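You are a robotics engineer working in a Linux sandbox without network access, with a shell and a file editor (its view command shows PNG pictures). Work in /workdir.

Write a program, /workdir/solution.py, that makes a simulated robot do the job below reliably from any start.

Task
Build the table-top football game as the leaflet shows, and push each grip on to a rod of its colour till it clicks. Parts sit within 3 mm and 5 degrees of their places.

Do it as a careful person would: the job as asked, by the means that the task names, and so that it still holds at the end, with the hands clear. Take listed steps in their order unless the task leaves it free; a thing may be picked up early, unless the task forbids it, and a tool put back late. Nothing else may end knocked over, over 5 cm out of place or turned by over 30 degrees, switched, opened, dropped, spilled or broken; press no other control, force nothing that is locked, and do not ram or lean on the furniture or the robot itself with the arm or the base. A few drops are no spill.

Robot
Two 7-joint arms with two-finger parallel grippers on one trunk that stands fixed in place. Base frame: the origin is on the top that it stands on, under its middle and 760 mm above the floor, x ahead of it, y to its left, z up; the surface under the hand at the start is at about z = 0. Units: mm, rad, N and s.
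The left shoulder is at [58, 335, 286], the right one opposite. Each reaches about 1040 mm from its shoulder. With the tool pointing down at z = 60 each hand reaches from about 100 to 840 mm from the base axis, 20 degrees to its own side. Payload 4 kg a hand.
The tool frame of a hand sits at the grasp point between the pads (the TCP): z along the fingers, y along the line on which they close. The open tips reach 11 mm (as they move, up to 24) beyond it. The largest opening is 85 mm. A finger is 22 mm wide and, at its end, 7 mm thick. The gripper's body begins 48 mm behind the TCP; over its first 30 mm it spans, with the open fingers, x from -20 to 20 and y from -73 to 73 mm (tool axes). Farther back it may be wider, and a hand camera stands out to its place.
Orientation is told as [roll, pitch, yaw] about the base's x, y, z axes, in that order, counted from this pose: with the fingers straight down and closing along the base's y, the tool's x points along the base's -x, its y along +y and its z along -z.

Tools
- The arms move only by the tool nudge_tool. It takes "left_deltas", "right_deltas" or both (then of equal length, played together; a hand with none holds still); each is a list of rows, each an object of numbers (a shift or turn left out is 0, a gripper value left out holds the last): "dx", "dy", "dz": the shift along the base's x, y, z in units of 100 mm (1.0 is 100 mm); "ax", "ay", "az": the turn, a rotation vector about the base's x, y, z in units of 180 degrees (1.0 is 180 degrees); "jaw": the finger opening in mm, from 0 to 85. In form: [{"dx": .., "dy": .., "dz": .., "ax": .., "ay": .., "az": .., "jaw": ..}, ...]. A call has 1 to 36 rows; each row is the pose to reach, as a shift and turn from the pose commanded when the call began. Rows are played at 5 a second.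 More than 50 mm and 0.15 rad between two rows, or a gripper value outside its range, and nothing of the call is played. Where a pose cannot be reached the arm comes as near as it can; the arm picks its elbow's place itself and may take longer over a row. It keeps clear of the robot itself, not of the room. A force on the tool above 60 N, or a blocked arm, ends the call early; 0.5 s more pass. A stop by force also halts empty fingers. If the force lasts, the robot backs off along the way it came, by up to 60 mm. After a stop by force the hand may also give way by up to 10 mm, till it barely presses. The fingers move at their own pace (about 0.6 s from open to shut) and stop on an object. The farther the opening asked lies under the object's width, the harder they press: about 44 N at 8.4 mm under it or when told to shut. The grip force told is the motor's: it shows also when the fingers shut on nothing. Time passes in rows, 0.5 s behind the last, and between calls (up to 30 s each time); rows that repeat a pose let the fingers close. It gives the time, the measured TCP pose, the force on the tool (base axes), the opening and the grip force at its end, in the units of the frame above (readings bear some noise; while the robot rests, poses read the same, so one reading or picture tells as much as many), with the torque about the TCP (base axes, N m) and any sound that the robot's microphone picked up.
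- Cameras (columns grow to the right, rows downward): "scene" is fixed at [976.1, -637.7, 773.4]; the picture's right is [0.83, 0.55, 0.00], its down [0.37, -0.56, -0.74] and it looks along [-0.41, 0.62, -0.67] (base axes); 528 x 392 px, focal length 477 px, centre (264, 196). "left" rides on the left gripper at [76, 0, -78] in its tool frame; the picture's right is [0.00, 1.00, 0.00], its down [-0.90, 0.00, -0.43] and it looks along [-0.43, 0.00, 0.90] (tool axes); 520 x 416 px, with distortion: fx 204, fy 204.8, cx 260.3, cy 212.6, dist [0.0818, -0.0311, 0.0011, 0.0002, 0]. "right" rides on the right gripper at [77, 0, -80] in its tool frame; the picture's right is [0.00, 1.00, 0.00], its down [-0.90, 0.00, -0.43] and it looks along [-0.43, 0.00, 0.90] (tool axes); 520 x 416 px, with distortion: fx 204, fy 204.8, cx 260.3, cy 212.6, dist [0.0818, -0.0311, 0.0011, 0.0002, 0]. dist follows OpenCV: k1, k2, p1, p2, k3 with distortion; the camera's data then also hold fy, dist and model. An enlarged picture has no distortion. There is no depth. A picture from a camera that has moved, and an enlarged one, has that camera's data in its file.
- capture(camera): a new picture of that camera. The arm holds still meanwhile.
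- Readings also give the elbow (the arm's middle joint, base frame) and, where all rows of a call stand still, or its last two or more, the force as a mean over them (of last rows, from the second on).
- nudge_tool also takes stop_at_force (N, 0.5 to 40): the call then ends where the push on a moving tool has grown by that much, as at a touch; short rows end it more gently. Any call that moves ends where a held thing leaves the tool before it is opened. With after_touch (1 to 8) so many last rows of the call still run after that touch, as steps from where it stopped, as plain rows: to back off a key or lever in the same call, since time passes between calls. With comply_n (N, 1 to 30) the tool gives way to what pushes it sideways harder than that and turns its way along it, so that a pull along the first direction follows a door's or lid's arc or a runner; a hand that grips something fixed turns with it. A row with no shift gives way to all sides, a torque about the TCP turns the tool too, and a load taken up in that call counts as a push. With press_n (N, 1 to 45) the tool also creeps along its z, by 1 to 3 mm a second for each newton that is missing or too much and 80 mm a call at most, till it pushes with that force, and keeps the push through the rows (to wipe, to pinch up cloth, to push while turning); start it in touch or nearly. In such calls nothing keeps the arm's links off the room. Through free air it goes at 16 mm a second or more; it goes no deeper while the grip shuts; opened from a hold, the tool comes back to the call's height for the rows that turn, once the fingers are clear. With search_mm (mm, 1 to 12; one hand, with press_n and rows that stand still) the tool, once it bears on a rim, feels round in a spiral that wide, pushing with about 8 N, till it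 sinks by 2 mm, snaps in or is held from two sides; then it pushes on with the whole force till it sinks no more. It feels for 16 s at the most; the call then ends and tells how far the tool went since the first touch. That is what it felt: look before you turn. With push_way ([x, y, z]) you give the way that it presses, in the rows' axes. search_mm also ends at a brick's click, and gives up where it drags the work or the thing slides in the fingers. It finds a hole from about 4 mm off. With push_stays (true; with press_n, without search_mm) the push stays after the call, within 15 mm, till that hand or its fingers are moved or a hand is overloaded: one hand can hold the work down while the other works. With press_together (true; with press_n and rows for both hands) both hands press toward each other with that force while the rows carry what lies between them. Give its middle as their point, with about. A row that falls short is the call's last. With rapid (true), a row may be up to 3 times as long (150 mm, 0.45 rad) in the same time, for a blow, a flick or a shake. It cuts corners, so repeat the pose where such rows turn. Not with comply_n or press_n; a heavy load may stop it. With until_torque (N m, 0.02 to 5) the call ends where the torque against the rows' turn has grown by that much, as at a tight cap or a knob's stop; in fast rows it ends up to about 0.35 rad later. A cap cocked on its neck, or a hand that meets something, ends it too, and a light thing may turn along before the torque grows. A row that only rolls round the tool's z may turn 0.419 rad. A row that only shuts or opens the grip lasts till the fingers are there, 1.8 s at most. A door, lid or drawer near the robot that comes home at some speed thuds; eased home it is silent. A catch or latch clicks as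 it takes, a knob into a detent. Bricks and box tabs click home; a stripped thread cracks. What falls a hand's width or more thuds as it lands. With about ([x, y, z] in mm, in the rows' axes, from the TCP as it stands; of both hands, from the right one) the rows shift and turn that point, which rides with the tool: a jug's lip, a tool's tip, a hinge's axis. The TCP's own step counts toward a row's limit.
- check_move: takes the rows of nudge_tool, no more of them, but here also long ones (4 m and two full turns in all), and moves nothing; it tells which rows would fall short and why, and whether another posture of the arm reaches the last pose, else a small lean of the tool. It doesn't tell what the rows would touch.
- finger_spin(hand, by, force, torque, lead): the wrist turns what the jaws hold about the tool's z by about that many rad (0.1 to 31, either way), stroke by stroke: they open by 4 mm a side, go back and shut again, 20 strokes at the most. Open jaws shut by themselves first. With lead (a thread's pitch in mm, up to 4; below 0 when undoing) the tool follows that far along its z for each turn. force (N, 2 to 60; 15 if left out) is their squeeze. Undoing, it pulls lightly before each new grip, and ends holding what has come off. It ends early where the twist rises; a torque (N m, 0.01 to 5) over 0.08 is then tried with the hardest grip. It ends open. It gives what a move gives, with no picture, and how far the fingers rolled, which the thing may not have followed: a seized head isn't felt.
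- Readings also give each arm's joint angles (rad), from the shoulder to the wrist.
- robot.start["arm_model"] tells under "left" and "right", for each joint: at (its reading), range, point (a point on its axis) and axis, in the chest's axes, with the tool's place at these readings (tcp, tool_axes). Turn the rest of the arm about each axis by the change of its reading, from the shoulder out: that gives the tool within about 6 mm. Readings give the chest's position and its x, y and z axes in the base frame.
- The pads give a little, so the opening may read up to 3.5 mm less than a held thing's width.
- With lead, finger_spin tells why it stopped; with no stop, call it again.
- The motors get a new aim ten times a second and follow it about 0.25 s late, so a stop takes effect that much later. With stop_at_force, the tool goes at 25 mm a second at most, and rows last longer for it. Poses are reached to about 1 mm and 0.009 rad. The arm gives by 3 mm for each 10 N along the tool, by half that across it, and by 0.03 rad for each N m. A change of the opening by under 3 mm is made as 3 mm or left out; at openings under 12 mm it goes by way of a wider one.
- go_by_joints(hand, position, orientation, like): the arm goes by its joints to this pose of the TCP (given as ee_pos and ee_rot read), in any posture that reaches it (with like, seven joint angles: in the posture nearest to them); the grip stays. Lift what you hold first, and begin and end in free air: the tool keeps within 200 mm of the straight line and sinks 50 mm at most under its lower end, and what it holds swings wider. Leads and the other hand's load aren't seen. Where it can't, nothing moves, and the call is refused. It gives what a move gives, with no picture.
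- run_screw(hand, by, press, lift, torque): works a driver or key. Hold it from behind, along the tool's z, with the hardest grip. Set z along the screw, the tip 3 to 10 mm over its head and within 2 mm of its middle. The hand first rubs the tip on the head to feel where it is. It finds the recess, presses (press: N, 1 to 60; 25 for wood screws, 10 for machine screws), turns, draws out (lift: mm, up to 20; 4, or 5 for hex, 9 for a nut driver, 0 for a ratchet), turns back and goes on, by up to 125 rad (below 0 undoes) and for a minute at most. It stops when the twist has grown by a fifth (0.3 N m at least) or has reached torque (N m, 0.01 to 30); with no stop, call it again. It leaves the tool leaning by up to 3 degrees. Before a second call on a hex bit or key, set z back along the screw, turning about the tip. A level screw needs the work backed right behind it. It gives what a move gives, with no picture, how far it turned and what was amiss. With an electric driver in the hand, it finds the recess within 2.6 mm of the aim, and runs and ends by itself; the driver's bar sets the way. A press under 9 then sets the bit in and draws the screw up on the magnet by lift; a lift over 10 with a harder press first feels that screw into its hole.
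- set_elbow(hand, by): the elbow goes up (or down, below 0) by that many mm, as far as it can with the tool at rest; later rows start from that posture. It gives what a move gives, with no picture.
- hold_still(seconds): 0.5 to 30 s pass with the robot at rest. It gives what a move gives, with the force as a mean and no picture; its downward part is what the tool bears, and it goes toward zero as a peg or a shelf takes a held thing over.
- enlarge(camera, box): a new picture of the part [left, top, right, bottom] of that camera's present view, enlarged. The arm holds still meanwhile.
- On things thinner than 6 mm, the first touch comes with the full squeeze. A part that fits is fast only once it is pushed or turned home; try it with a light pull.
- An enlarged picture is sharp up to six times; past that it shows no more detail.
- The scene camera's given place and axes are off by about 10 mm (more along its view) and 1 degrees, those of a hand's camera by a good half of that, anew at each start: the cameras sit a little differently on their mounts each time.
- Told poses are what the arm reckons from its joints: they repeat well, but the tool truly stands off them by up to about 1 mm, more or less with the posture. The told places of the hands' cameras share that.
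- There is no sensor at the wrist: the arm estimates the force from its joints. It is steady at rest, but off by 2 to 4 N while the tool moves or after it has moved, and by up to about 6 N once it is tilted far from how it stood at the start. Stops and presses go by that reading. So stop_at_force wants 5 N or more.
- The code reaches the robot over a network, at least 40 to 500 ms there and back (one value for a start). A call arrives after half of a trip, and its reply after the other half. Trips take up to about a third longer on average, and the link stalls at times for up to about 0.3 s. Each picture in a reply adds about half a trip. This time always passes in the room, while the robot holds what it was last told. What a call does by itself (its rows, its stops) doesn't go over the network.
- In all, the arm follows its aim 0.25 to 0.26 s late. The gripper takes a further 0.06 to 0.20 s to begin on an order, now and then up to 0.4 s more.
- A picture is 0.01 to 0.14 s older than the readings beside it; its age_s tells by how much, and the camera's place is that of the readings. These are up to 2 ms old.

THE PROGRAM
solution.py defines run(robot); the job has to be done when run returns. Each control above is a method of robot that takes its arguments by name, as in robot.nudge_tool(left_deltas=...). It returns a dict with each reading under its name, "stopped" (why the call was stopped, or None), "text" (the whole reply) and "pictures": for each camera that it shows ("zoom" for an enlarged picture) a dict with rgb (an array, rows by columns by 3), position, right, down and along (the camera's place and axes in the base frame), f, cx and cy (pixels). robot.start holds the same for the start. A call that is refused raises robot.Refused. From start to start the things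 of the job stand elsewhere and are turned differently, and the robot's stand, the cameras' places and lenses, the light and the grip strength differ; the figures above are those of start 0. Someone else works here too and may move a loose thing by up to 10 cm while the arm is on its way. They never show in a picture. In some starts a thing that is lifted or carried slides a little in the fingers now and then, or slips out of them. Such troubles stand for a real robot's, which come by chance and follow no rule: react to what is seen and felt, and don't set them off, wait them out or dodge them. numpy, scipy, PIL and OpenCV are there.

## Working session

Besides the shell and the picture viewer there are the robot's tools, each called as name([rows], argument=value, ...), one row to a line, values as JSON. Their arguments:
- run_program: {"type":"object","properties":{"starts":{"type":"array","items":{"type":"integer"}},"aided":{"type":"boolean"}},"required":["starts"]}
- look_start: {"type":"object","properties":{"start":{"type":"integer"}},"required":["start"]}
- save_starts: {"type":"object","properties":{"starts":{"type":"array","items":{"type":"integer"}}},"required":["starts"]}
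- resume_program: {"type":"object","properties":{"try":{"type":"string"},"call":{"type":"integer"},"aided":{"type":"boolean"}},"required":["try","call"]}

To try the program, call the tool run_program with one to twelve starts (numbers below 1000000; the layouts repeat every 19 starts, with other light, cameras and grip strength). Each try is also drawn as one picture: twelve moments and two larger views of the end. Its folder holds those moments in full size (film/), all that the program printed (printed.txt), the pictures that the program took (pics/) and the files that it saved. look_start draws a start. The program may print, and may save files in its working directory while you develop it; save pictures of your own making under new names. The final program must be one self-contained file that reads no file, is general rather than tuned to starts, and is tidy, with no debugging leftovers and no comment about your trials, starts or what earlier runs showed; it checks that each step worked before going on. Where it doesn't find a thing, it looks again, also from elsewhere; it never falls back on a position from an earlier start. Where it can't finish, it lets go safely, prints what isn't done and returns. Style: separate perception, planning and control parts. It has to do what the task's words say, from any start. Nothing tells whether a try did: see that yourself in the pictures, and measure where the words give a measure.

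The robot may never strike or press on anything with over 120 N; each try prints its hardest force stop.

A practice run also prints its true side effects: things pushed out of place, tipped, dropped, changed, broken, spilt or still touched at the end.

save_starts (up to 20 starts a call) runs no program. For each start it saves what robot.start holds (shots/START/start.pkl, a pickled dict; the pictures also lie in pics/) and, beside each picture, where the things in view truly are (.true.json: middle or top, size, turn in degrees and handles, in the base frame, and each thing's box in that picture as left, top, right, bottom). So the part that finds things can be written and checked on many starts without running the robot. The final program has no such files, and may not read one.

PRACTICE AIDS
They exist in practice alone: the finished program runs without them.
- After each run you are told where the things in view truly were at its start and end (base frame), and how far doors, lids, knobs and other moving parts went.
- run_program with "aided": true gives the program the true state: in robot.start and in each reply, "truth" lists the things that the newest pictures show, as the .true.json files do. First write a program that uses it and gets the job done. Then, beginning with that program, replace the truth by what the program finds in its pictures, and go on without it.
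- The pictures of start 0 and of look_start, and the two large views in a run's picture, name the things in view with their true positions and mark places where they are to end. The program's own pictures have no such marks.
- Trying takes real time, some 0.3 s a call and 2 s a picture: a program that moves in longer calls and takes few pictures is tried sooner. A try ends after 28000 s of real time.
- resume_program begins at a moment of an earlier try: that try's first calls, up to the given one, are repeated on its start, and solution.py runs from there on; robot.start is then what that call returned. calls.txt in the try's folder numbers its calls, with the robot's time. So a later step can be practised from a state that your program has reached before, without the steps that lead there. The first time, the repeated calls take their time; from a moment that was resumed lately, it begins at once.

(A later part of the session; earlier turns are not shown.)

```bash
cd /workdir && ls && cat build.sh && wc -l src/* && cat src/k_builder.py
```

```text
D0.npy
X1.npy
__pycache__
bak
build.sh
chk.py
dev_chaos.py
dev_exp1.py
dev_grip.py
dev_phys.py
dev_rec.py
dev_state.py
dev_survey.py
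devlib.py
devtruth.py
ed.py
exp.py
geo1.py
geo2.py
geo3.py
geo4.py
geo5.py
kin0.py
lib0.py
mkstate.py
mont.py
mz.py
pics
replay.py
runs
shots
show.sh
solution.py
src
start0
t1.py
t_all.py
t_cal.py
t_case.py
t_dbg.py
t_find.py
t_fit.py
t_free.py
t_goal.py
t_held.py
t_ik.py
t_load.py
t_lv.py
t_map.py
t_mask.py
t_ov.py
t_over.py
t_plan.py
t_r88.py
t_refit.py
t_rod.py
t_shape.py
t_slips.py
t_stock.py
t_stray.py
t_thread.py
t_track.py
t_trunk.py
t_why.py
v
#!/bin/bash
# build.sh [dev files...]
cd /workdir; cat src/[a-z]_*.py "$@" > solution.py; python3 -m py_compile solution.py && wc -l solution.py
   157 src/a_geometry.py
   191 src/b_kit.py
    44 src/c_hand.py
   105 src/d_view.py
   215 src/e_fit.py
   208 src/e_gfind.py
   119 src/e_hstray.py
    79 src/f_arm.py
   148 src/g_grasps.py
   280 src/h_planner.py
   189 src/h_tchooser.py
   207 src/i_control.py
   226 src/j_lookout.py
   293 src/k_builder.py
  2461 total
# ======================================================================================
# The job
# ======================================================================================

class Builder:
    """Goes through the leaflet's steps, checks each, and tries again where one goes wrong."""

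    TRIES = 7  # troubles in a row, with no step gained, after which it gives up
    ROD_LIMITS = (1.5, 3.0)  # how far a rod may be left off centre (mm), and its men off upright (degrees)

    def __init__(self, robot):
        link, self.table = Link(robot), Table()
        self.planner = Planner(robot.start, self.table)
        self.chooser, self.crew = Chooser(self.planner), Crew(link, self.planner)
        self.lookout = Lookout(self.crew)
        self.carry = None  # the latest carry of the step that is under way

    def steps(self):
        """The steps of the job: what each is called, and what does it."""
        def fitting(seats):
            return [(f"fitting the {seat.kind.name}", functools.partial(self.fit_part, seat)) for seat in seats]

        steps = [("gathering fallen parts", self.gather_strays), ("making room round the case", self.make_room)]
        steps += fitting(seat for seat in SEATS if seat.kind not in STRIPS) + [("checking the rods", self.check_rods)]
        steps += fitting(seat for seat in SEATS if seat.kind in STRIPS)
        steps += [(f"pushing a grip on to the {kind.name}", functools.partial(self.fit_grip, kind)) for kind in RODS]
        return steps + [("centring the rods", self.centre_rods)]

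    def build(self):
        """Does the job, and gives the names of the steps that are not done.

        After any trouble it surveys the table and goes through the steps again; those that still hold take no time."""
        steps, furthest, troubles = self.steps(), 0, 0
        while furthest < len(steps) and troubles < self.TRIES:
            name = "looking over the table"
            try:
                self.free_hands()
                self.lookout.survey()
                for done, (name, step) in enumerate(steps, 1):
                    step()
                    self.carry = None
                    if done > furthest:
                        furthest, troubles = done, 0
            except Trouble as trouble:
                print(f"While {name}: {trouble}.")
                self.chooser.failures += [self.carry] if self.carry else []
                self.carry, troubles = None, troubles + 1
        with contextlib.suppress(Trouble):
            self.free_hands()
            for hand in self.crew.hands.values():
                self.crew.park(hand)
        return [name for name, _ in steps[furthest:]]

    # ---- Taking and leaving ------------------------------------------------------------

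    def take(self, choose):
        """Picks up the thing of the carry that a function chooses; gives the hand and the carry."""
        for _ in range(4):
            self.carry = carry = choose()
            hand, thing, grasp = self.crew.alone(carry.side), carry.thing, carry.grasp
            self.crew.travel(hand, self.planner.station(hand.side, thing.pose @ grasp.tool @ STAND_OFF))
            thing.sure = False
            if self.lookout.check_loose(hand, thing):
                way_up = self.planner.way_up(hand.side, thing.pose @ grasp.tool, hand.station().posture, thing, grasp.width)
                if way_up is None:
                    raise Trouble(f"the {thing.kind.name} is caught under another part")
                self.grasp(hand, thing, grasp, 4 if thing.kind is GOAL else 10)
                hand.load = Load(thing, inverse(grasp.tool), grasp.width, origin=thing.pose, settled=inverse(grasp.tool))
                hand.follow(way_up, hand.SLOW)
                return hand, carry
        raise Trouble(f"the {thing.kind.name} keeps changing its place")

    def grasp(self, hand, thing, grasp, squeeze):
        """Brings the fingers round a thing and shuts them on it."""
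        if hand.feel_to(thing.pose @ grasp.tool, jaw=grasp.opening):
            hand.set_fingers(grasp.width - squeeze)
            if abs(hand.read("width") - grasp.width + 0.3) < 1.3:
                return
        self.let_go(hand, grasp.opening)
        raise Trouble(f"the fingers did not get hold of the {thing.kind.name}")

    def let_go(self, hand, opening):
        """Opens the fingers, and backs off."""
        hand.set_fingers(opening)
        hand.load = None
        self.back_off(hand)

    def back_off(self, hand):
        hand.follow([hand.tool @ STAND_OFF], (20, 5))
        hand.set_fingers(FULLY_OPEN)

    def above(self, hand, goal):
        """The tool's pose with the hand's load above a pose."""
        return moved(goal, (0, 0, hover_height(hand.load.thing.kind))) @ inverse(hand.load.held)

    def hover(self, hand, goal):
        """Brings a hand's load above a pose, and measures how it sits in the fingers."""
        self.crew.travel(hand, self.planner.station(hand.side, self.above(hand, goal)))
        self.lookout.check_load(hand)

    def lower(self, hand, goal, depth, waver=0):
        """Sets a hand's load down, feeling its way for the last stretch; tells whether it got there."""
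        held, on_pins = hand.load.held, depth > 0 and hand.load.thing.kind in STRIPS
        hand.follow([moved(goal, (0, 0, depth + 8)) @ inverse(held)], hand.SLOW)
        if not on_pins or self.thread(hand, moved(goal, (0, 0, depth)), waver):
            hand.feel_to(moved(goal, (0, 0, -0.7 if depth else -1.7)) @ inverse(held), step=4)
            if (hand.sensed() @ held)[2, 3] < goal[2, 3] + 2.5:
                hand.load.thing.pose = goal
                return True
        if on_pins:  # a strip that has tipped would wedge on its pin and lift the case, so it is levelled as it rises
            self.lookout.check_load(hand)
            hand.follow([moved(goal, (0, 0, depth + 2)) @ inverse(hand.load.held)], (4, 1))
        hand.follow([moved(hand.tool, (0, 0, (goal @ inverse(hand.load.held) - hand.tool)[2, 3] + depth + 12))], hand.SLOW)
        return False

    def thread(self, hand, tips, waver):
        """Brings a strip down over the tips of its pins in two stages, wavering by so much; tells whether both have entered."""
        held, ends = hand.load.held, np.outer((-0.5, 0.5), X) * hand.load.thing.kind.size
        heights = np.linspace(3, -7, 4 + 20 * (waver > 0))
        sways = 0.5 * waver * np.sin(np.outer(np.arange(len(heights))[::-1], (1.2, 0.9, 0.7)))
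        entering = [shift(along, across, height) @ turn(Z, 0.8 * spin) for height, (along, across, spin) in zip(heights, sways)]
        for places, least in ((entering, 3.0), ([shift(z=-10), shift(z=-13)], 7.0)):
            hand.play([tips @ place @ inverse(held) for place in places], stop_at_force=12)
            if apply(self.lookout.check_load(hand), ends)[:, 2].max() > tips[2, 3] - least:
                return False
        return True

    def put_down(self, hand, place):
        """Leaves a hand's load at a free place."""
        self.hover(hand, place)
        if not self.lower(hand, place, 0):
            raise Trouble(f"there is something under the {hand.load.thing.kind.name}")
        hand.load.thing.sure = True
        self.let_go(hand, hand.load.width + RELEASE)

    def get_rid_of(self, hand):
        """Leaves a hand's load where it lay, or at another free place, or at the worst on what is under it."""
        thing, origin = hand.load.thing, hand.load.origin
        attitude = max(sum(RESTS[thing.kind], []), key=lambda attitude: attitude[2, :3] @ origin[2, :3])
        for place in itertools.chain([origin], (spot @ attitude for spot in itertools.islice(self.chooser.free_places(thing), 6))):
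            with contextlib.suppress(Trouble):
                if hand.holds():
                    return self.put_down(hand, place)
        if hand.holds():
            hand.feel_to(moved(hand.tool, (0, 0, -hand.tool[2, 3])), force=6)
        self.let_go(hand, hand.opening() + RELEASE)

    def free_hand(self, hand):
        """Leaves a hand empty, open and high above the table."""
        if hand.holds():
            self.get_rid_of(hand)
        elif hand.opening() < FULLY_OPEN - 5:
            self.let_go(hand, hand.opening() + RELEASE)
        if self.table.case is None:
            hand.follow([moved(hand.tool, (0, 0, max(0, 370 - hand.tool[2, 3])))])
        else:
            self.crew.park(hand)

    def free_hands(self):
        """Frees both hands, the empty ones first; one that is shut in by the other gets a second turn."""
        waiting = []
        for hand in sorted(self.crew.outermost_first(), key=Hand.holds):
            try:
                self.free_hand(hand)
            except Trouble:
                waiting.append(hand)
        for hand in waiting:
            self.free_hand(hand)

    def set_aside(self, hand, carry):
        """Ends a carry to a free place; a part that may tip over there is looked at afterwards."""
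        self.put_down(hand, carry.goal)
        carry.thing.pose = face_up(carry.thing.kind, carry.goal)
        if carry.thing.is_astray() and not self.lookout.inspect(carry.thing):
            raise Trouble(f"the {carry.thing.kind.name} did not stay where it was put")

    def take_for(self, kind, goal, rod=None):
        """Picks up a part in such a way that it can be fitted, by way of another place if need be."""
        for _ in range(3):
            hand, carry = self.take(lambda: self.chooser.towards(self.table.loose(kind), goal, rod))
            if apart(carry.goal, goal)[0] < 1:
                return hand, carry
            self.set_aside(hand, carry)
        raise Trouble(f"no hand can bring the {kind.name} to its place")

    # ---- The steps ---------------------------------------------------------------------

    def gather_strays(self):
        """Lays the parts that have fallen on the table, the right way up; a rod goes straight to its place in its turn."""
        for _ in range(6):
            strays = [thing for thing in self.table.things if thing.is_astray() and thing.kind not in RODS]
            if not strays:
                return
            self.set_aside(*self.take(lambda: self.chooser.righting(strays[0])))
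        raise Trouble("a part cannot be got the right way up")

    def make_room(self):
        """Moves the parts that would be out of reach under the rods' ends."""
        for thing in [thing for kind in STRIPS + GRIPS for thing in self.table.loose(kind)]:
            carry = not self.chooser.stays_in_reach(thing) and self.chooser.relay([thing], self.chooser.stays_in_reach)
            if carry:
                before = thing.pose
                hand, carry = self.take(lambda: carry if thing.pose is before else self.chooser.towards([thing], carry.goal))
                self.put_down(hand, carry.goal)

    def fit_part(self, seat):
        """Sets a part into the case."""
        case = self.table.case
        part = self.table.fitted_at(seat.kind, case.pose @ seat.pose)
        if part:
            return None if part.sure else self.lookout.confirm(part)
        hand, carry = self.take_for(seat.kind, case.pose @ seat.pose)
        local = inverse(case.pose) @ carry.goal
        for waver in (0, 1, 1.5, 2):
            self.lookout.check_case(hand, self.above(hand, case.pose @ local))
            self.hover(hand, case.pose @ local)
            if apart(hand.load.held, inverse(carry.grasp.tool))[0] > 25:
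                raise Trouble(f"the {seat.kind.name} is held in the wrong place")
            if self.lower(hand, case.pose @ local, seat.depth, waver):
                carry.thing.base = case
                self.let_go(hand, carry.grasp.width + RELEASE)
                return self.lookout.confirm(carry.thing, [hand])
        raise Trouble(f"the {seat.kind.name} does not go down into its place")

    def check_rods(self):
        """Makes sure that no rod has been knocked out of its notches, before the rails shut them in."""
        if not self.table.fitted(RAIL):
            watcher = next(self.lookout.watchers(self.table.case.pose[:3, 3]))
            for kind in RODS:
                self.lookout.confirm(self.table.fitted(kind)[0], [watcher])

    def fit_grip(self, kind):
        """Pushes a grip on to a rod while the other hand holds the rod's short end."""
        rod = self.table.fitted(kind)[0]
        if self.table.fitted_at(GRIP_OF[kind], rod.pose @ GRIP_ON_ROD):
            return
        pusher, carry = self.take_for(GRIP_OF[kind], rod.pose @ GRIP_ON_ROD, rod)
        holder, grip, local = self.crew.hands[opposite(pusher.side)], carry.thing, inverse(rod.pose) @ carry.goal

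        def aim(back, up=0.0):
            return rod.pose @ shift(back, 0, up) @ local @ inverse(pusher.load.held)

        self.lookout.check_case(pusher, self.above(pusher, rod.pose @ shift(RUN_UP) @ local))
        self.lookout.check_rod(pusher, rod)
        self.hover(pusher, rod.pose @ shift(RUN_UP) @ local)
        pusher.follow([aim(RUN_UP)], pusher.SLOW)
        self.crew.travel(holder, self.planner.station(holder.side, rod.pose @ carry.brace.tool @ STAND_OFF))
        self.lookout.check_rod(holder, rod)
        self.grasp(holder, rod, carry.brace, 6)
        for up in (0, 0, 2, -2, 4, -4):
            self.lookout.check_rod(pusher, rod)
            self.lookout.check_load(pusher)
            pusher.follow([aim(GRIP_DEPTH + 4.5, up)], pusher.SLOW)
            if self.crew.press_home(pusher, holder, -rod.pose[:3, 0], GRIP_DEPTH - 2):
                break
            pusher.feel_to(aim(RUN_UP), force=20)
        else:
            raise Trouble("the grip did not click")
        pusher.load, grip.pose, grip.base = None, rod.pose @ local, rod
        holder.set_fingers(carry.brace.opening)
        self.set_right(pusher, rod, self.lookout.check_rod(pusher, rod)[0], 0)
        for hand in self.crew.outermost_first():
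            self.back_off(hand)

    def set_right(self, hand, rod, slide, roll):
        """With a hand on a rod's grip, undoes the rod's slide and roll, and opens the fingers."""
        hand.feel_to(rod.pose @ shift(-slide) @ turn(X, -roll) @ inverse(rod.pose) @ hand.tool)
        self.table.move(rod, rod.pose @ shift(-slide))
        hand.set_fingers(2 * GRIP_RADIUS + RELEASE)

    def centre_rods(self):
        """Inspects the rods, and corrects those that are off centre or whose men lean."""
        rods = [self.table.fitted(kind)[0] for kind in RODS]
        for _ in range(8):
            watcher = next(self.lookout.watchers(self.table.case.pose[:3, 3]))
            errors = {rod: self.lookout.check_rod(watcher, rod) for rod in rods}
            rod = max(rods, key=lambda rod: np.abs(np.divide(errors[rod], self.ROD_LIMITS)).max())
            if np.all(np.abs(errors[rod]) < self.ROD_LIMITS):
                return
            grip = self.table.fitted_at(GRIP_OF[rod.kind], rod.pose @ GRIP_ON_ROD)
            side, grasp = self.chooser.hold_on(grip)
            hand = self.crew.alone(side)
            self.crew.travel(hand, self.planner.station(side, grip.pose @ grasp.tool @ STAND_OFF))
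            self.lookout.check_rod(hand, rod)
            self.grasp(hand, grip, grasp, 4)
            self.set_right(hand, rod, errors[rod][0], np.clip(errors[rod][1], -30, 30))
            self.back_off(hand)
        raise Trouble("a rod does not stay centred and upright")


def run(robot):
    left_undone = Builder(robot).build()
    print("Not done: " + "; ".join(left_undone) + "." if left_undone else "The game is built.")
```

```bash
cd /workdir && cat src/a_geometry.py src/b_kit.py src/c_hand.py src/d_view.py
```

```text
"""Builds the table-top football game in the order of its leaflet.

Lengths are in mm, angles in rad unless a name says otherwise, and a pose is a 4 x 4 matrix.
The parts of this file: geometry, the kit, the hand, perception, planning, control, the job.
"""
import contextlib
import functools
import itertools
from collections import namedtuple

import cv2
import numpy as np
from scipy import ndimage
from scipy.optimize import least_squares
from scipy.spatial import cKDTree
from scipy.spatial.transform import Rotation


class Trouble(Exception):
    """A step did not work; the text says why."""


# ======================================================================================
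# Geometry
# ======================================================================================

X, Y, Z = np.eye(3)


def pose(rotation=np.eye(3), position=(0, 0, 0)):
    matrix = np.eye(4)
    matrix[:3, :3], matrix[:3, 3] = rotation, position
    return matrix


def shift(x=0.0, y=0.0, z=0.0):
    return pose(position=(x, y, z))


def turn(axis, degrees):
    return pose(Rotation.from_rotvec(np.radians(degrees) * axis).as_matrix())


def inverse(matrix):
    return pose(matrix[:3, :3].T, -matrix[:3, :3].T @ matrix[:3, 3])


def apply(matrix, points):
    return np.asarray(points, float) @ matrix[:3, :3].T + matrix[:3, 3]


def spread(poses, points):
    """The same points in each of many poses."""
    return points @ poses[:, :3, :3].transpose(0, 2, 1) + poses[:, None, :3, 3]


def from_vector(vector):
    """The pose of a shift and a rotation vector, six numbers in all."""
    return pose(Rotation.from_rotvec(vector[3:]).as_matrix(), vector[:3])


def to_vector(matrix):
    return np.r_[matrix[:3, 3], Rotation.from_matrix(matrix[:3, :3]).as_rotvec()]


def moved(matrix, offset):
    """The pose shifted along the base's axes."""
    return pose(position=offset) @ matrix


def apart(a, b):
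    """The distance and the angle (degrees) between two poses."""
    vector = to_vector(inverse(a) @ b)
    return np.linalg.norm(vector[:3]), np.degrees(np.linalg.norm(vector[3:]))


def between(a, b, share):
    return a @ from_vector(to_vector(inverse(a) @ b) * share)


def heading(vector):
    """The direction of a vector as seen from above, in degrees."""
    return np.degrees(np.arctan2(vector[1], vector[0]))


def levelled(matrix, z):
    """The upright pose at that height that is most like a pose."""
    return shift(*matrix[:2, 3], z) @ turn(Z, heading(matrix[:3, 0]))


def unit(vectors):
    return vectors / np.maximum(np.linalg.norm(vectors, axis=-1, keepdims=True), 1e-9)


def corners(xs, ys, zs):
    return np.array(list(itertools.product(xs, ys, zs)), float)


def lattice(low, high, steps):
    """The points of a regular grid."""
    return np.stack(np.meshgrid(*map(np.arange, low, high, steps)), -1).reshape(-1, 3).astype(float)


def ring(radius, count=32):
    angles = np.arange(count) * 2 * np.pi / count
    return radius * np.c_[np.cos(angles), np.sin(angles)]


def beyond(outline, points):
    """How far points of a plane lie outside of a convex outline; below 0 within it."""
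    normals = unit((np.roll(outline, -1, 0) - outline) @ [[0, -1], [1, 0]])
    return (points @ normals.T - (outline * normals).sum(1)).max(-1)


def lathed(*stations):
    """Points of a round body along x, from (x, radius) pairs."""
    return np.vstack([np.c_[np.full(32, x), ring(radius)] for x, radius in stations])


class Box(namedtuple("Box", "frame half")):
    """A box, given by the pose of its middle and half of its size."""

    @classmethod
    def spanning(cls, xs, ys, zs):
        low, high = np.sort([xs, ys, zs], axis=1).T
        return cls(pose(position=(low + high) / 2), (high - low) / 2)

    def placed(self, matrix):
        return Box(matrix @ self.frame, self.half)

    def corners(self):
        return apply(self.frame, corners(*[(-h, h) for h in self.half]))

    def edge_points(self, spacing):
        """Points along the twelve edges."""
        axes = [np.linspace(-h, h, int(2 * h / spacing) + 2) for h in self.half]
        grid = corners(*axes)
        return apply(self.frame, grid[np.isclose(np.abs(grid), self.half).sum(1) >= 2])

    def distance(self, points):
        """How far points lie outside of the box; below 0 within it."""
        over = np.abs(apply(inverse(self.frame), points)) - self.half
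        return np.linalg.norm(np.maximum(over, 0), axis=-1) + np.minimum(over.max(-1), 0)


def blocked(eye, points, boxes, margin=1.5):
    """Which points lie behind one of the boxes, as seen from the eye."""
    behind = np.zeros(len(points), bool)
    for box in boxes:
        origin = apply(inverse(box.frame), eye)
        rays = apply(inverse(box.frame), points) - origin + 1e-9
        crossings = (np.multiply.outer([-1, 1], box.half + margin) - origin)[:, None] / rays
        enters, leaves = crossings.min(0).max(1), crossings.max(0).min(1)
        behind |= (0 < enters) & (enters < leaves) & (enters < 1 - 3 * margin / np.linalg.norm(rays, axis=1))
    return behind


# ======================================================================================
# The kit: the shapes of its parts, and where the leaflet puts them
# ======================================================================================

Solid = namedtuple("Solid", "colour points")  # a convex piece whose outline can be seen


def points_on(lines):
    """Evenly spaced points on lines that are given by their ends, and the direction at each."""
    starts, ends = np.array(lines, float).reshape(-1, 2, 3).transpose(1, 0, 2)
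    counts = (np.linalg.norm(ends - starts, axis=1) / 2.5).astype(int).clip(1)
    index = np.repeat(np.arange(len(counts)), counts)
    shares = np.array([(step + 0.5) / count for count in counts for step in range(count)])
    return starts[index] + (ends - starts)[index] * shares[:, None], unit(ends - starts)[index]


class Kind:
    """One sort of thing, in its own axes: z is up, x is its long way."""

    def __init__(self, name, colour, boxes, solids=(), lines=(), rest=0.0, margin=1.5):
        self.name, self.colour, self.boxes = name, colour, boxes
        self.rest, self.margin = rest, margin  # the origin's height at rest; the berth that the hands give it
        self.solids = solids or [Solid(colour, box.corners()) for box in boxes]
        self.marks, self.ways = points_on(lines)  # points on its white lines, and the lines' directions there
        self.points = np.vstack([box.corners() for box in boxes])
        self.hull = Box.spanning(*zip(self.points.min(0), self.points.max(0)))
        self.size = 2 * self.hull.half


FLOOR_Z, WALL_Z, PIN_Z, ROD_Z = 12.1, 54.0, 82.0, 49.0
PIN_X, PIN_Y = 143.0, 80.0
GOAL_AREA_X = 123.2
HOLDER_SLOTS = (-67.5, -22.5, 22.5, 67.5)
ROD_TIP, ROD_TAIL, COLLAR_X = 125.0, -105.0, 59.5
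GRIP_HALF, GRIP_RADIUS, GRIP_DEPTH = 20.0, 8.0, 18.5


def case_kind():
    """The case: x runs from the red end to the blue one, the origin is on the table."""
    lines = [((0, -72), (0, -27)), ((0, -20), (0, 20)), ((0, 27), (0, 72))]
    boxes = [Box.spanning((-150, 150), (-85, 85), (0, FLOOR_Z)), Box.spanning((-176, 176), (-36, 36), (0, FLOOR_Z))]
    for end in (-1, 1):
        arc = [(23.3 * end * np.cos(a), 23.3 * np.sin(a)) for a in np.linspace(-1.35, 1.35, 19)]
        lines += list(zip(arc, arc[1:])) + [((107.2 * end, -31), (107.2 * end, 31))]
        boxes.append(Box.spanning((-150, 150), (75 * end, 85 * end), (0, WALL_Z)))
        for side in (-1, 1):
            lines.append(((110 * end, 33.7 * side), (136 * end, 33.7 * side)))
            boxes.append(Box.spanning((140 * end, 150 * end), (28 * side, 75 * side), (0, WALL_Z)))
            boxes.append(Box.spanning((-2.5, 2.5), (-2.5, 2.5), (WALL_Z, PIN_Z)).placed(shift(PIN_X * end, PIN_Y * side)))
    kind = Kind("case", "green", boxes, lines=np.pad(lines, ((0, 0), (0, 0), (0, 1)), constant_values=FLOOR_Z))
    kind.solids = []
    return kind


def goal_kind():
    """A goal: its mouth faces -x, and the two ribs of each side take the end wall between them."""
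    depth, width, height = (-16.9, 16.9), (-27.5, 27.5), (-20.5, 20.5)
    ribs = [Box.spanning(xs, (27 * side, 32 * side), height) for xs in ((-16.9, -13.4), (-2.6, 1.1)) for side in (-1, 1)]
    walls = [Box.spanning(depth, (25 * side, 27.5 * side), height) for side in (-1, 1)]
    walls += [Box.spanning((14.4, 16.9), width, height), Box.spanning(depth, width, (18, 20.5))]
    net = []  # the threads between the meshes of the roof and of the back
    for first, along in (((-8.0, 0, 20.4), 4.03 * X), ((17.2, 0, -14.6), 5.13 * Z)):
        for row, column in itertools.product(range(6), range(10)):
            mesh = first + row * along + 4.41 * (column - 4.5) * Y
            net += [(mesh + along / 2 - Y, mesh + along / 2 + Y)] * (row < 5)
            net += [(mesh + 2.205 * Y - unit(along), mesh + 2.205 * Y + unit(along))] * (column < 9)
    solids = [Solid("white", box.corners()) for box in walls + ribs]
    return Kind("goal", "white", [Box.spanning(depth, width, height)] + ribs, solids, net, rest=20.5)


def strip_kind(name, colour, length):
    """A side rail or an end bar, with a hole near each end."""
    box = Box.spanning((-length / 2, length / 2), (-8, 8), (-6, 6))
    holes = [Solid("hole", np.c_[ring(3.0) + (end * (length / 2 - 9), 0), np.full(32, 6)]) for end in (-1, 1)]
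    return Kind(name, colour, [box], [Solid(colour, box.corners())] + holes, rest=6.0)


def rod_kind(name, colour, men):
    """A rod: the origin is midway between its collars, and the end that takes the grip is at +x."""
    boxes = [Box.spanning((ROD_TAIL, ROD_TIP), (-3, 3), (-3, 3))]
    solids = [Solid("steel", lathed((ROD_TAIL, 1.8), (ROD_TAIL + 1, 2.7), (ROD_TIP - 1, 2.7), (ROD_TIP, 1.8)))]
    for x in (-COLLAR_X, COLLAR_X):
        boxes.append(Box.spanning((x - 2.5, x + 2.5), (-6, 6), (-6, 6)))
        solids.append(Solid("black", lathed((x - 2.5, 6), (x + 2.5, 6))))
    for x in men:
        boxes.append(Box.spanning((x - 7, x + 7), (-6, 6), (-34, 16)))
        solids.append(Solid(colour, rounded((14, 12, 28), 3.8) + (x, 0, 2)))
        solids.append(Solid(colour, rounded((10, 8, 26), 1.5) + (x, 0, -21)))
    kind = Kind(name, colour, boxes, solids, rest=43.0)
    kind.men = men
    return kind


def rounded(size, radius):
    """Points of a box with rounded edges."""
    ball = radius * unit(corners(*[(0, 0.5, 1)] * 3)[1:])
    return np.vstack([(np.array(size) / 2 - radius + ball) * signs for signs in corners(*[(-1, 1)] * 3)])


def grip_kind(colour):
    """A grip: its hole is at -x, and its other end is bevelled."""
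    body = lathed((-GRIP_HALF, 8.4), (GRIP_HALF - 3, 8.4), (GRIP_HALF, 6))
    box = Box.spanning((-GRIP_HALF, GRIP_HALF), *[(-GRIP_RADIUS, GRIP_RADIUS)] * 2)
    return Kind(colour + " grip", colour, [box], [Solid(colour, body)], rest=GRIP_RADIUS)


def leaflet_kind():
    """The leaflet on its stand: its lower edge is the y axis, and it leans back towards -x."""
    board = Box.spanning((-3, 0), (-210, 210), (0, 305)).placed(turn(Y, -30))
    foot = Box.spanning((-193, 0), (-210, 210), (0, 4))
    return Kind("leaflet", "white", [board, foot], [Solid("lit white", board.corners())], margin=12)


CASE, GOAL, LEAFLET = case_kind(), goal_kind(), leaflet_kind()
HOLDER = Kind("rod holder", "brown", [Box.spanning(xs, (-88, 88), (0, top)) for xs, top in
                                      (((-85, 85), 6), ((-85, -75), 45), ((75, 85), 45))], margin=4)
STAND = Kind("robot's stand", "white", [Box.spanning((-65, 65), (-65, 65), (0, 350))], margin=15)
RAIL = strip_kind("side rail", "brown", 304)
RED_BAR, BLUE_BAR = strip_kind("red end bar", "red", 178), strip_kind("blue end bar", "blue", 178)
RED_DEFENCE, RED_ATTACK = rod_kind("red defence rod", "red", (-28, 28)), rod_kind("red attack rod", "red", (-44, 0, 44))
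BLUE_DEFENCE, BLUE_ATTACK = rod_kind("blue defence rod", "blue", (-28, 28)), rod_kind("blue attack rod", "blue", (-44, 0, 44))
RED_GRIP, BLUE_GRIP = grip_kind("red"), grip_kind("blue")
STRIPS = (RAIL, RED_BAR, BLUE_BAR)
RODS = (RED_DEFENCE, RED_ATTACK, BLUE_DEFENCE, BLUE_ATTACK)
GRIPS = (RED_GRIP, BLUE_GRIP)
PARTS = (GOAL,) + RODS + STRIPS + GRIPS
GRIP_OF = {kind: RED_GRIP if kind.colour == "red" else BLUE_GRIP for kind in RODS}
STOCK = {LEAFLET: 1, **dict.fromkeys(RODS, 1), HOLDER: 1, GOAL: 2, RAIL: 2, RED_BAR: 1, BLUE_BAR: 1, RED_GRIP: 2, BLUE_GRIP: 2}


class Thing:
    """A thing in the room, with what is believed of it."""

    def __init__(self, kind, where, base=None):
        self.kind, self.pose = kind, where
        self.base = base  # the thing that it has been fitted to
        self.sure = True  # false from when a hand goes for it till it has been left as was meant
        self.conviction = 0.0  # how much has been seen that says it faces this way and not the opposite one

    def boxes(self):
        return [box.placed(self.pose) for box in self.kind.boxes]

    def points(self):
        return apply(self.pose, self.kind.points)

    def is_astray(self):
        """Whether it is a loose part that does not lie as such parts are laid out."""
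        return self.kind in PARTS and self.base is None and (self.pose[2, 2] < 0.999 or abs(self.pose[2, 3] - self.kind.rest) > 3)


def boxes_of(things):
    return [box for thing in things for box in thing.boxes()]


class Table:
    """What is believed to be on the table."""

    def __init__(self):
        self.things, self.case = [], None
        self.outline = None  # of an area that is known to be table top

    def loose(self, kind):
        return [thing for thing in self.things if thing.kind is kind and thing.base is None]

    def fitted(self, kind):
        return [thing for thing in self.things if thing.kind is kind and thing.base is not None]

    def fitted_at(self, kind, where):
        """The thing of a kind that has been fitted at about that pose; None if there is none."""
        return next((thing for thing in self.fitted(kind) if apart(thing.pose, where)[0] < 30), None)

    def besides(self, *left_out):
        return [thing for thing in self.things if thing not in left_out]

    def move(self, thing, where):
        """Gives a thing a new pose, along with all that is fitted to it."""
        for other in self.things:
            if other.base is thing:
                self.move(other, where @ inverse(thing.pose) @ other.pose)
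        thing.pose = where

    @contextlib.contextmanager
    def supposing(self, things):
        """For a while, the table holds these things instead."""
        present, self.things = self.things, things
        try:
            yield
        finally:
            self.things = present


# ======================================================================================
# The hand: its shape in the tool's axes
# ======================================================================================

SIDES = ("left", "right")
TOOL_DOWN = turn(Y, 180)  # the pose from which the robot counts roll, pitch and yaw
CAMERA_MOUNT = shift(77.0, 0, -79.65) @ turn(Y, -25.5) @ turn(Z, 90)  # as the robot reckons it
FINGER_HALF, FULLY_OPEN = 11.0, 85


def tip_reach(opening):
    """How far the fingertips reach beyond the TCP; they swing back as they open."""
    return np.sqrt(57.15 ** 2 - (opening / 2 - 4.6) ** 2) - 32.85


def finger_boxes(opening):
    """The pad, its carrier and the knuckles of both fingers."""
    tip, boxes = tip_reach(opening), []
    for side in (-1, 1):
        for half, thick, front, back in ((FINGER_HALF, 7.2, 0, 38), (8, 14.2, 6, 38), (19.5, 31, 38, tip + 48)):
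            boxes.append(Box.spanning((-half, half), (side * opening / 2, side * (opening / 2 + thick)), (tip - back, tip - front)))
    return boxes


def hand_boxes(tool, opening):
    """What the hand's own camera sees of it."""
    return [box.placed(tool) for box in finger_boxes(opening) + [Box.spanning((-17, 17), (-70, 70), (-70, -48))]]


def hand_bulk(opening):
    """Spheres (x, y, z, radius) that cover the hand's palm, body and cameras."""
    palm = [(0, share * min(43 + opening / 6, 52), -68, 21) for share in (-1, -0.5, 0, 0.5, 1)]
    body = [(0, 0, z, 41) for z in (-105, -135, -165)] + [(-42, 0, -100, 25)]
    return np.array(palm + body + [(82, 0, -98, 26)] + [(58, y, -152, 26) for y in (-28, 0, 28)], float)


@functools.lru_cache(maxsize=None)
def hand_spheres(opening):
    """Spheres that cover the hand, as centres and radii; the fingers' edges are points."""
    points = np.vstack([box.edge_points(spacing) for box, spacing in zip(finger_boxes(opening), (5, 6, 12) * 2)])
    spheres = np.vstack([np.c_[points, np.zeros(len(points))], hand_bulk(opening)])
    return spheres[:, :3], spheres[:, 3]


# ======================================================================================
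# Perception
# ======================================================================================

WORKSPACE = (-100, 1100), (-900, 900)  # the part of the table that the hands can get to


class View:
    """One picture without distortion, and the camera that took it."""

    def __init__(self, picture, correction=np.eye(4), gains=None):
        axes = np.column_stack([picture["right"], picture["down"], picture["along"]])
        self.told = pose(Rotation.from_matrix(axes).as_matrix(), picture["position"])
        self.camera = self.told @ correction
        self.tool = self.told @ inverse(CAMERA_MOUNT)  # the pose of the hand, if the camera is on one
        self.eye = self.camera[:3, 3]
        self.focal, self.centre = picture["f"], np.array([picture["cx"], picture["cy"]]) - 0.5
        image = cv2.GaussianBlur(picture["rgb"].astype(np.float32), (0, 0), 0.7)
        self.gains = white_balance(image) if gains is None else gains
        self.image = image * self.gains
        self.hidden = np.zeros(self.image.shape[:2], bool)
        self._masks = {}

    def project(self, points):
        """Pixels of points, and how many pixels a millimetre spans there."""
        local = apply(inverse(self.camera), points)
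        scale = self.focal / np.maximum(local[..., 2], 1.0)
        return local[..., :2] * scale[..., None] + self.centre, scale

    def on_level(self, pixels, z):
        """The points at height z that pixels show."""
        rays = np.c_[(np.atleast_2d(pixels) - self.centre) / self.focal, np.ones(len(np.atleast_2d(pixels)))]
        rays = rays @ self.camera[:3, :3].T
        return self.eye + rays * ((z - self.eye[2]) / np.minimum(rays[:, 2:], -0.05))

    def cover(self, solids, margin):
        """Which pixels convex solids (arrays of points) cover, with a margin in mm."""
        mask = np.zeros(self.hidden.shape, np.uint8)
        for points in solids:
            pixels, scale = self.project(points)
            if np.median(scale) < self.focal / 10:
                hull = cv2.convexHull(np.clip(pixels, -2e4, 2e4).round().astype(np.int32))
                cv2.fillConvexPoly(mask, hull, 1)
                cv2.polylines(mask, [hull], True, 1, int(min(2 * margin * np.median(scale), 200)) + 1)
        return mask > 0

    def sample(self, layer, points):
        """For points, the values of a true-or-false layer of this picture; false at its rim and beyond."""
        pixels = np.clip(self.project(points)[0].round(), 0, np.array(layer.shape[::-1]) - 1).astype(int)
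        return np.pad(layer[4:-4, 4:-4], 4)[pixels[:, 1], pixels[:, 0]]

    def shows(self, points, cover=()):
        """Which points are in the picture, and neither behind the hand nor behind one of some boxes."""
        return self.sample(~self.hidden, points) & ~blocked(self.eye, points, cover)

    def mask(self, colour):
        """Which pixels have a colour."""
        if colour not in self._masks:
            self._masks[colour] = colour_mask(self.image, colour)
        return self._masks[colour]

    def read(self, layer, pixels, outside=0.0):
        """The values of a layer of this picture at pixels."""
        grid = np.asarray(pixels, np.float32).reshape(len(pixels), -1, 2)
        values = cv2.remap(layer.astype(np.float32, copy=False), grid, None, cv2.INTER_LINEAR, borderValue=[outside] * 4)
        return values.reshape(np.shape(pixels)[:-1] + layer.shape[2:])


def tints(image):
    """How much redder than green, how much greener than blue, and how light each pixel is."""
    red, green, blue = np.log(image + 8).transpose(2, 0, 1)
    return red - green, green - blue, image.mean(2)


def white_balance(image):
    """The gains that bring a wide picture to standard light, going by the wood of the table and the case."""
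    warm, yellow, light = tints(image)
    wood = (np.abs(yellow - 0.45) < 0.25) & (np.abs(warm - 0.25) < 0.17) & (warm < yellow - 0.05) & (light > 60)
    if wood.mean() < 0.02:
        return np.ones(3, np.float32)
    return np.float32([180, 142, 93]) / np.median(image[wood & (light >= np.median(light[wood]))], axis=0)


def colour_mask(image, colour):
    warm, yellow, light = tints(image)
    rules = {
        "red": lambda: (warm - yellow > 0.36) & (warm > 0.42),
        "blue": lambda: (yellow < -0.12) & (warm + yellow < -0.3),
        "green": lambda: (warm < -0.15) & (yellow > 0.12),
        "white": lambda: (warm + yellow < 0.42) & (np.abs(warm) < 0.22) & (yellow > -0.2) & (light > 40),
        "lit white": lambda: rules["white"]() & (light > 135),
        "brown": lambda: (np.abs(warm - yellow - 0.25 * np.log(light / 138 + 0.01) - 0.35) < 0.35) & (warm > 0.2) & (light < 115),
        "lit brown": lambda: rules["brown"]() & (warm - yellow > -0.09) & (light > 40),
        "black": lambda: (np.abs(warm + yellow) < 0.35) & (np.abs(warm) < 0.2) & (light < 85),
        "steel": lambda: (np.abs(warm + yellow) < 0.5) & (np.abs(warm) < 0.25) & (light > 45),
        "hole": lambda: light < 0.8 * ndimage.median_filter(light[::4, ::4], 25).repeat(4, 0).repeat(4, 1)[:len(light), :light.shape[1]],
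    }
    return rules[colour]()


def lit(colour):
    """The name of a colour as it looks in full light, where nothing else is like it."""
    return "lit " + colour if colour in ("white", "brown") else colour
```

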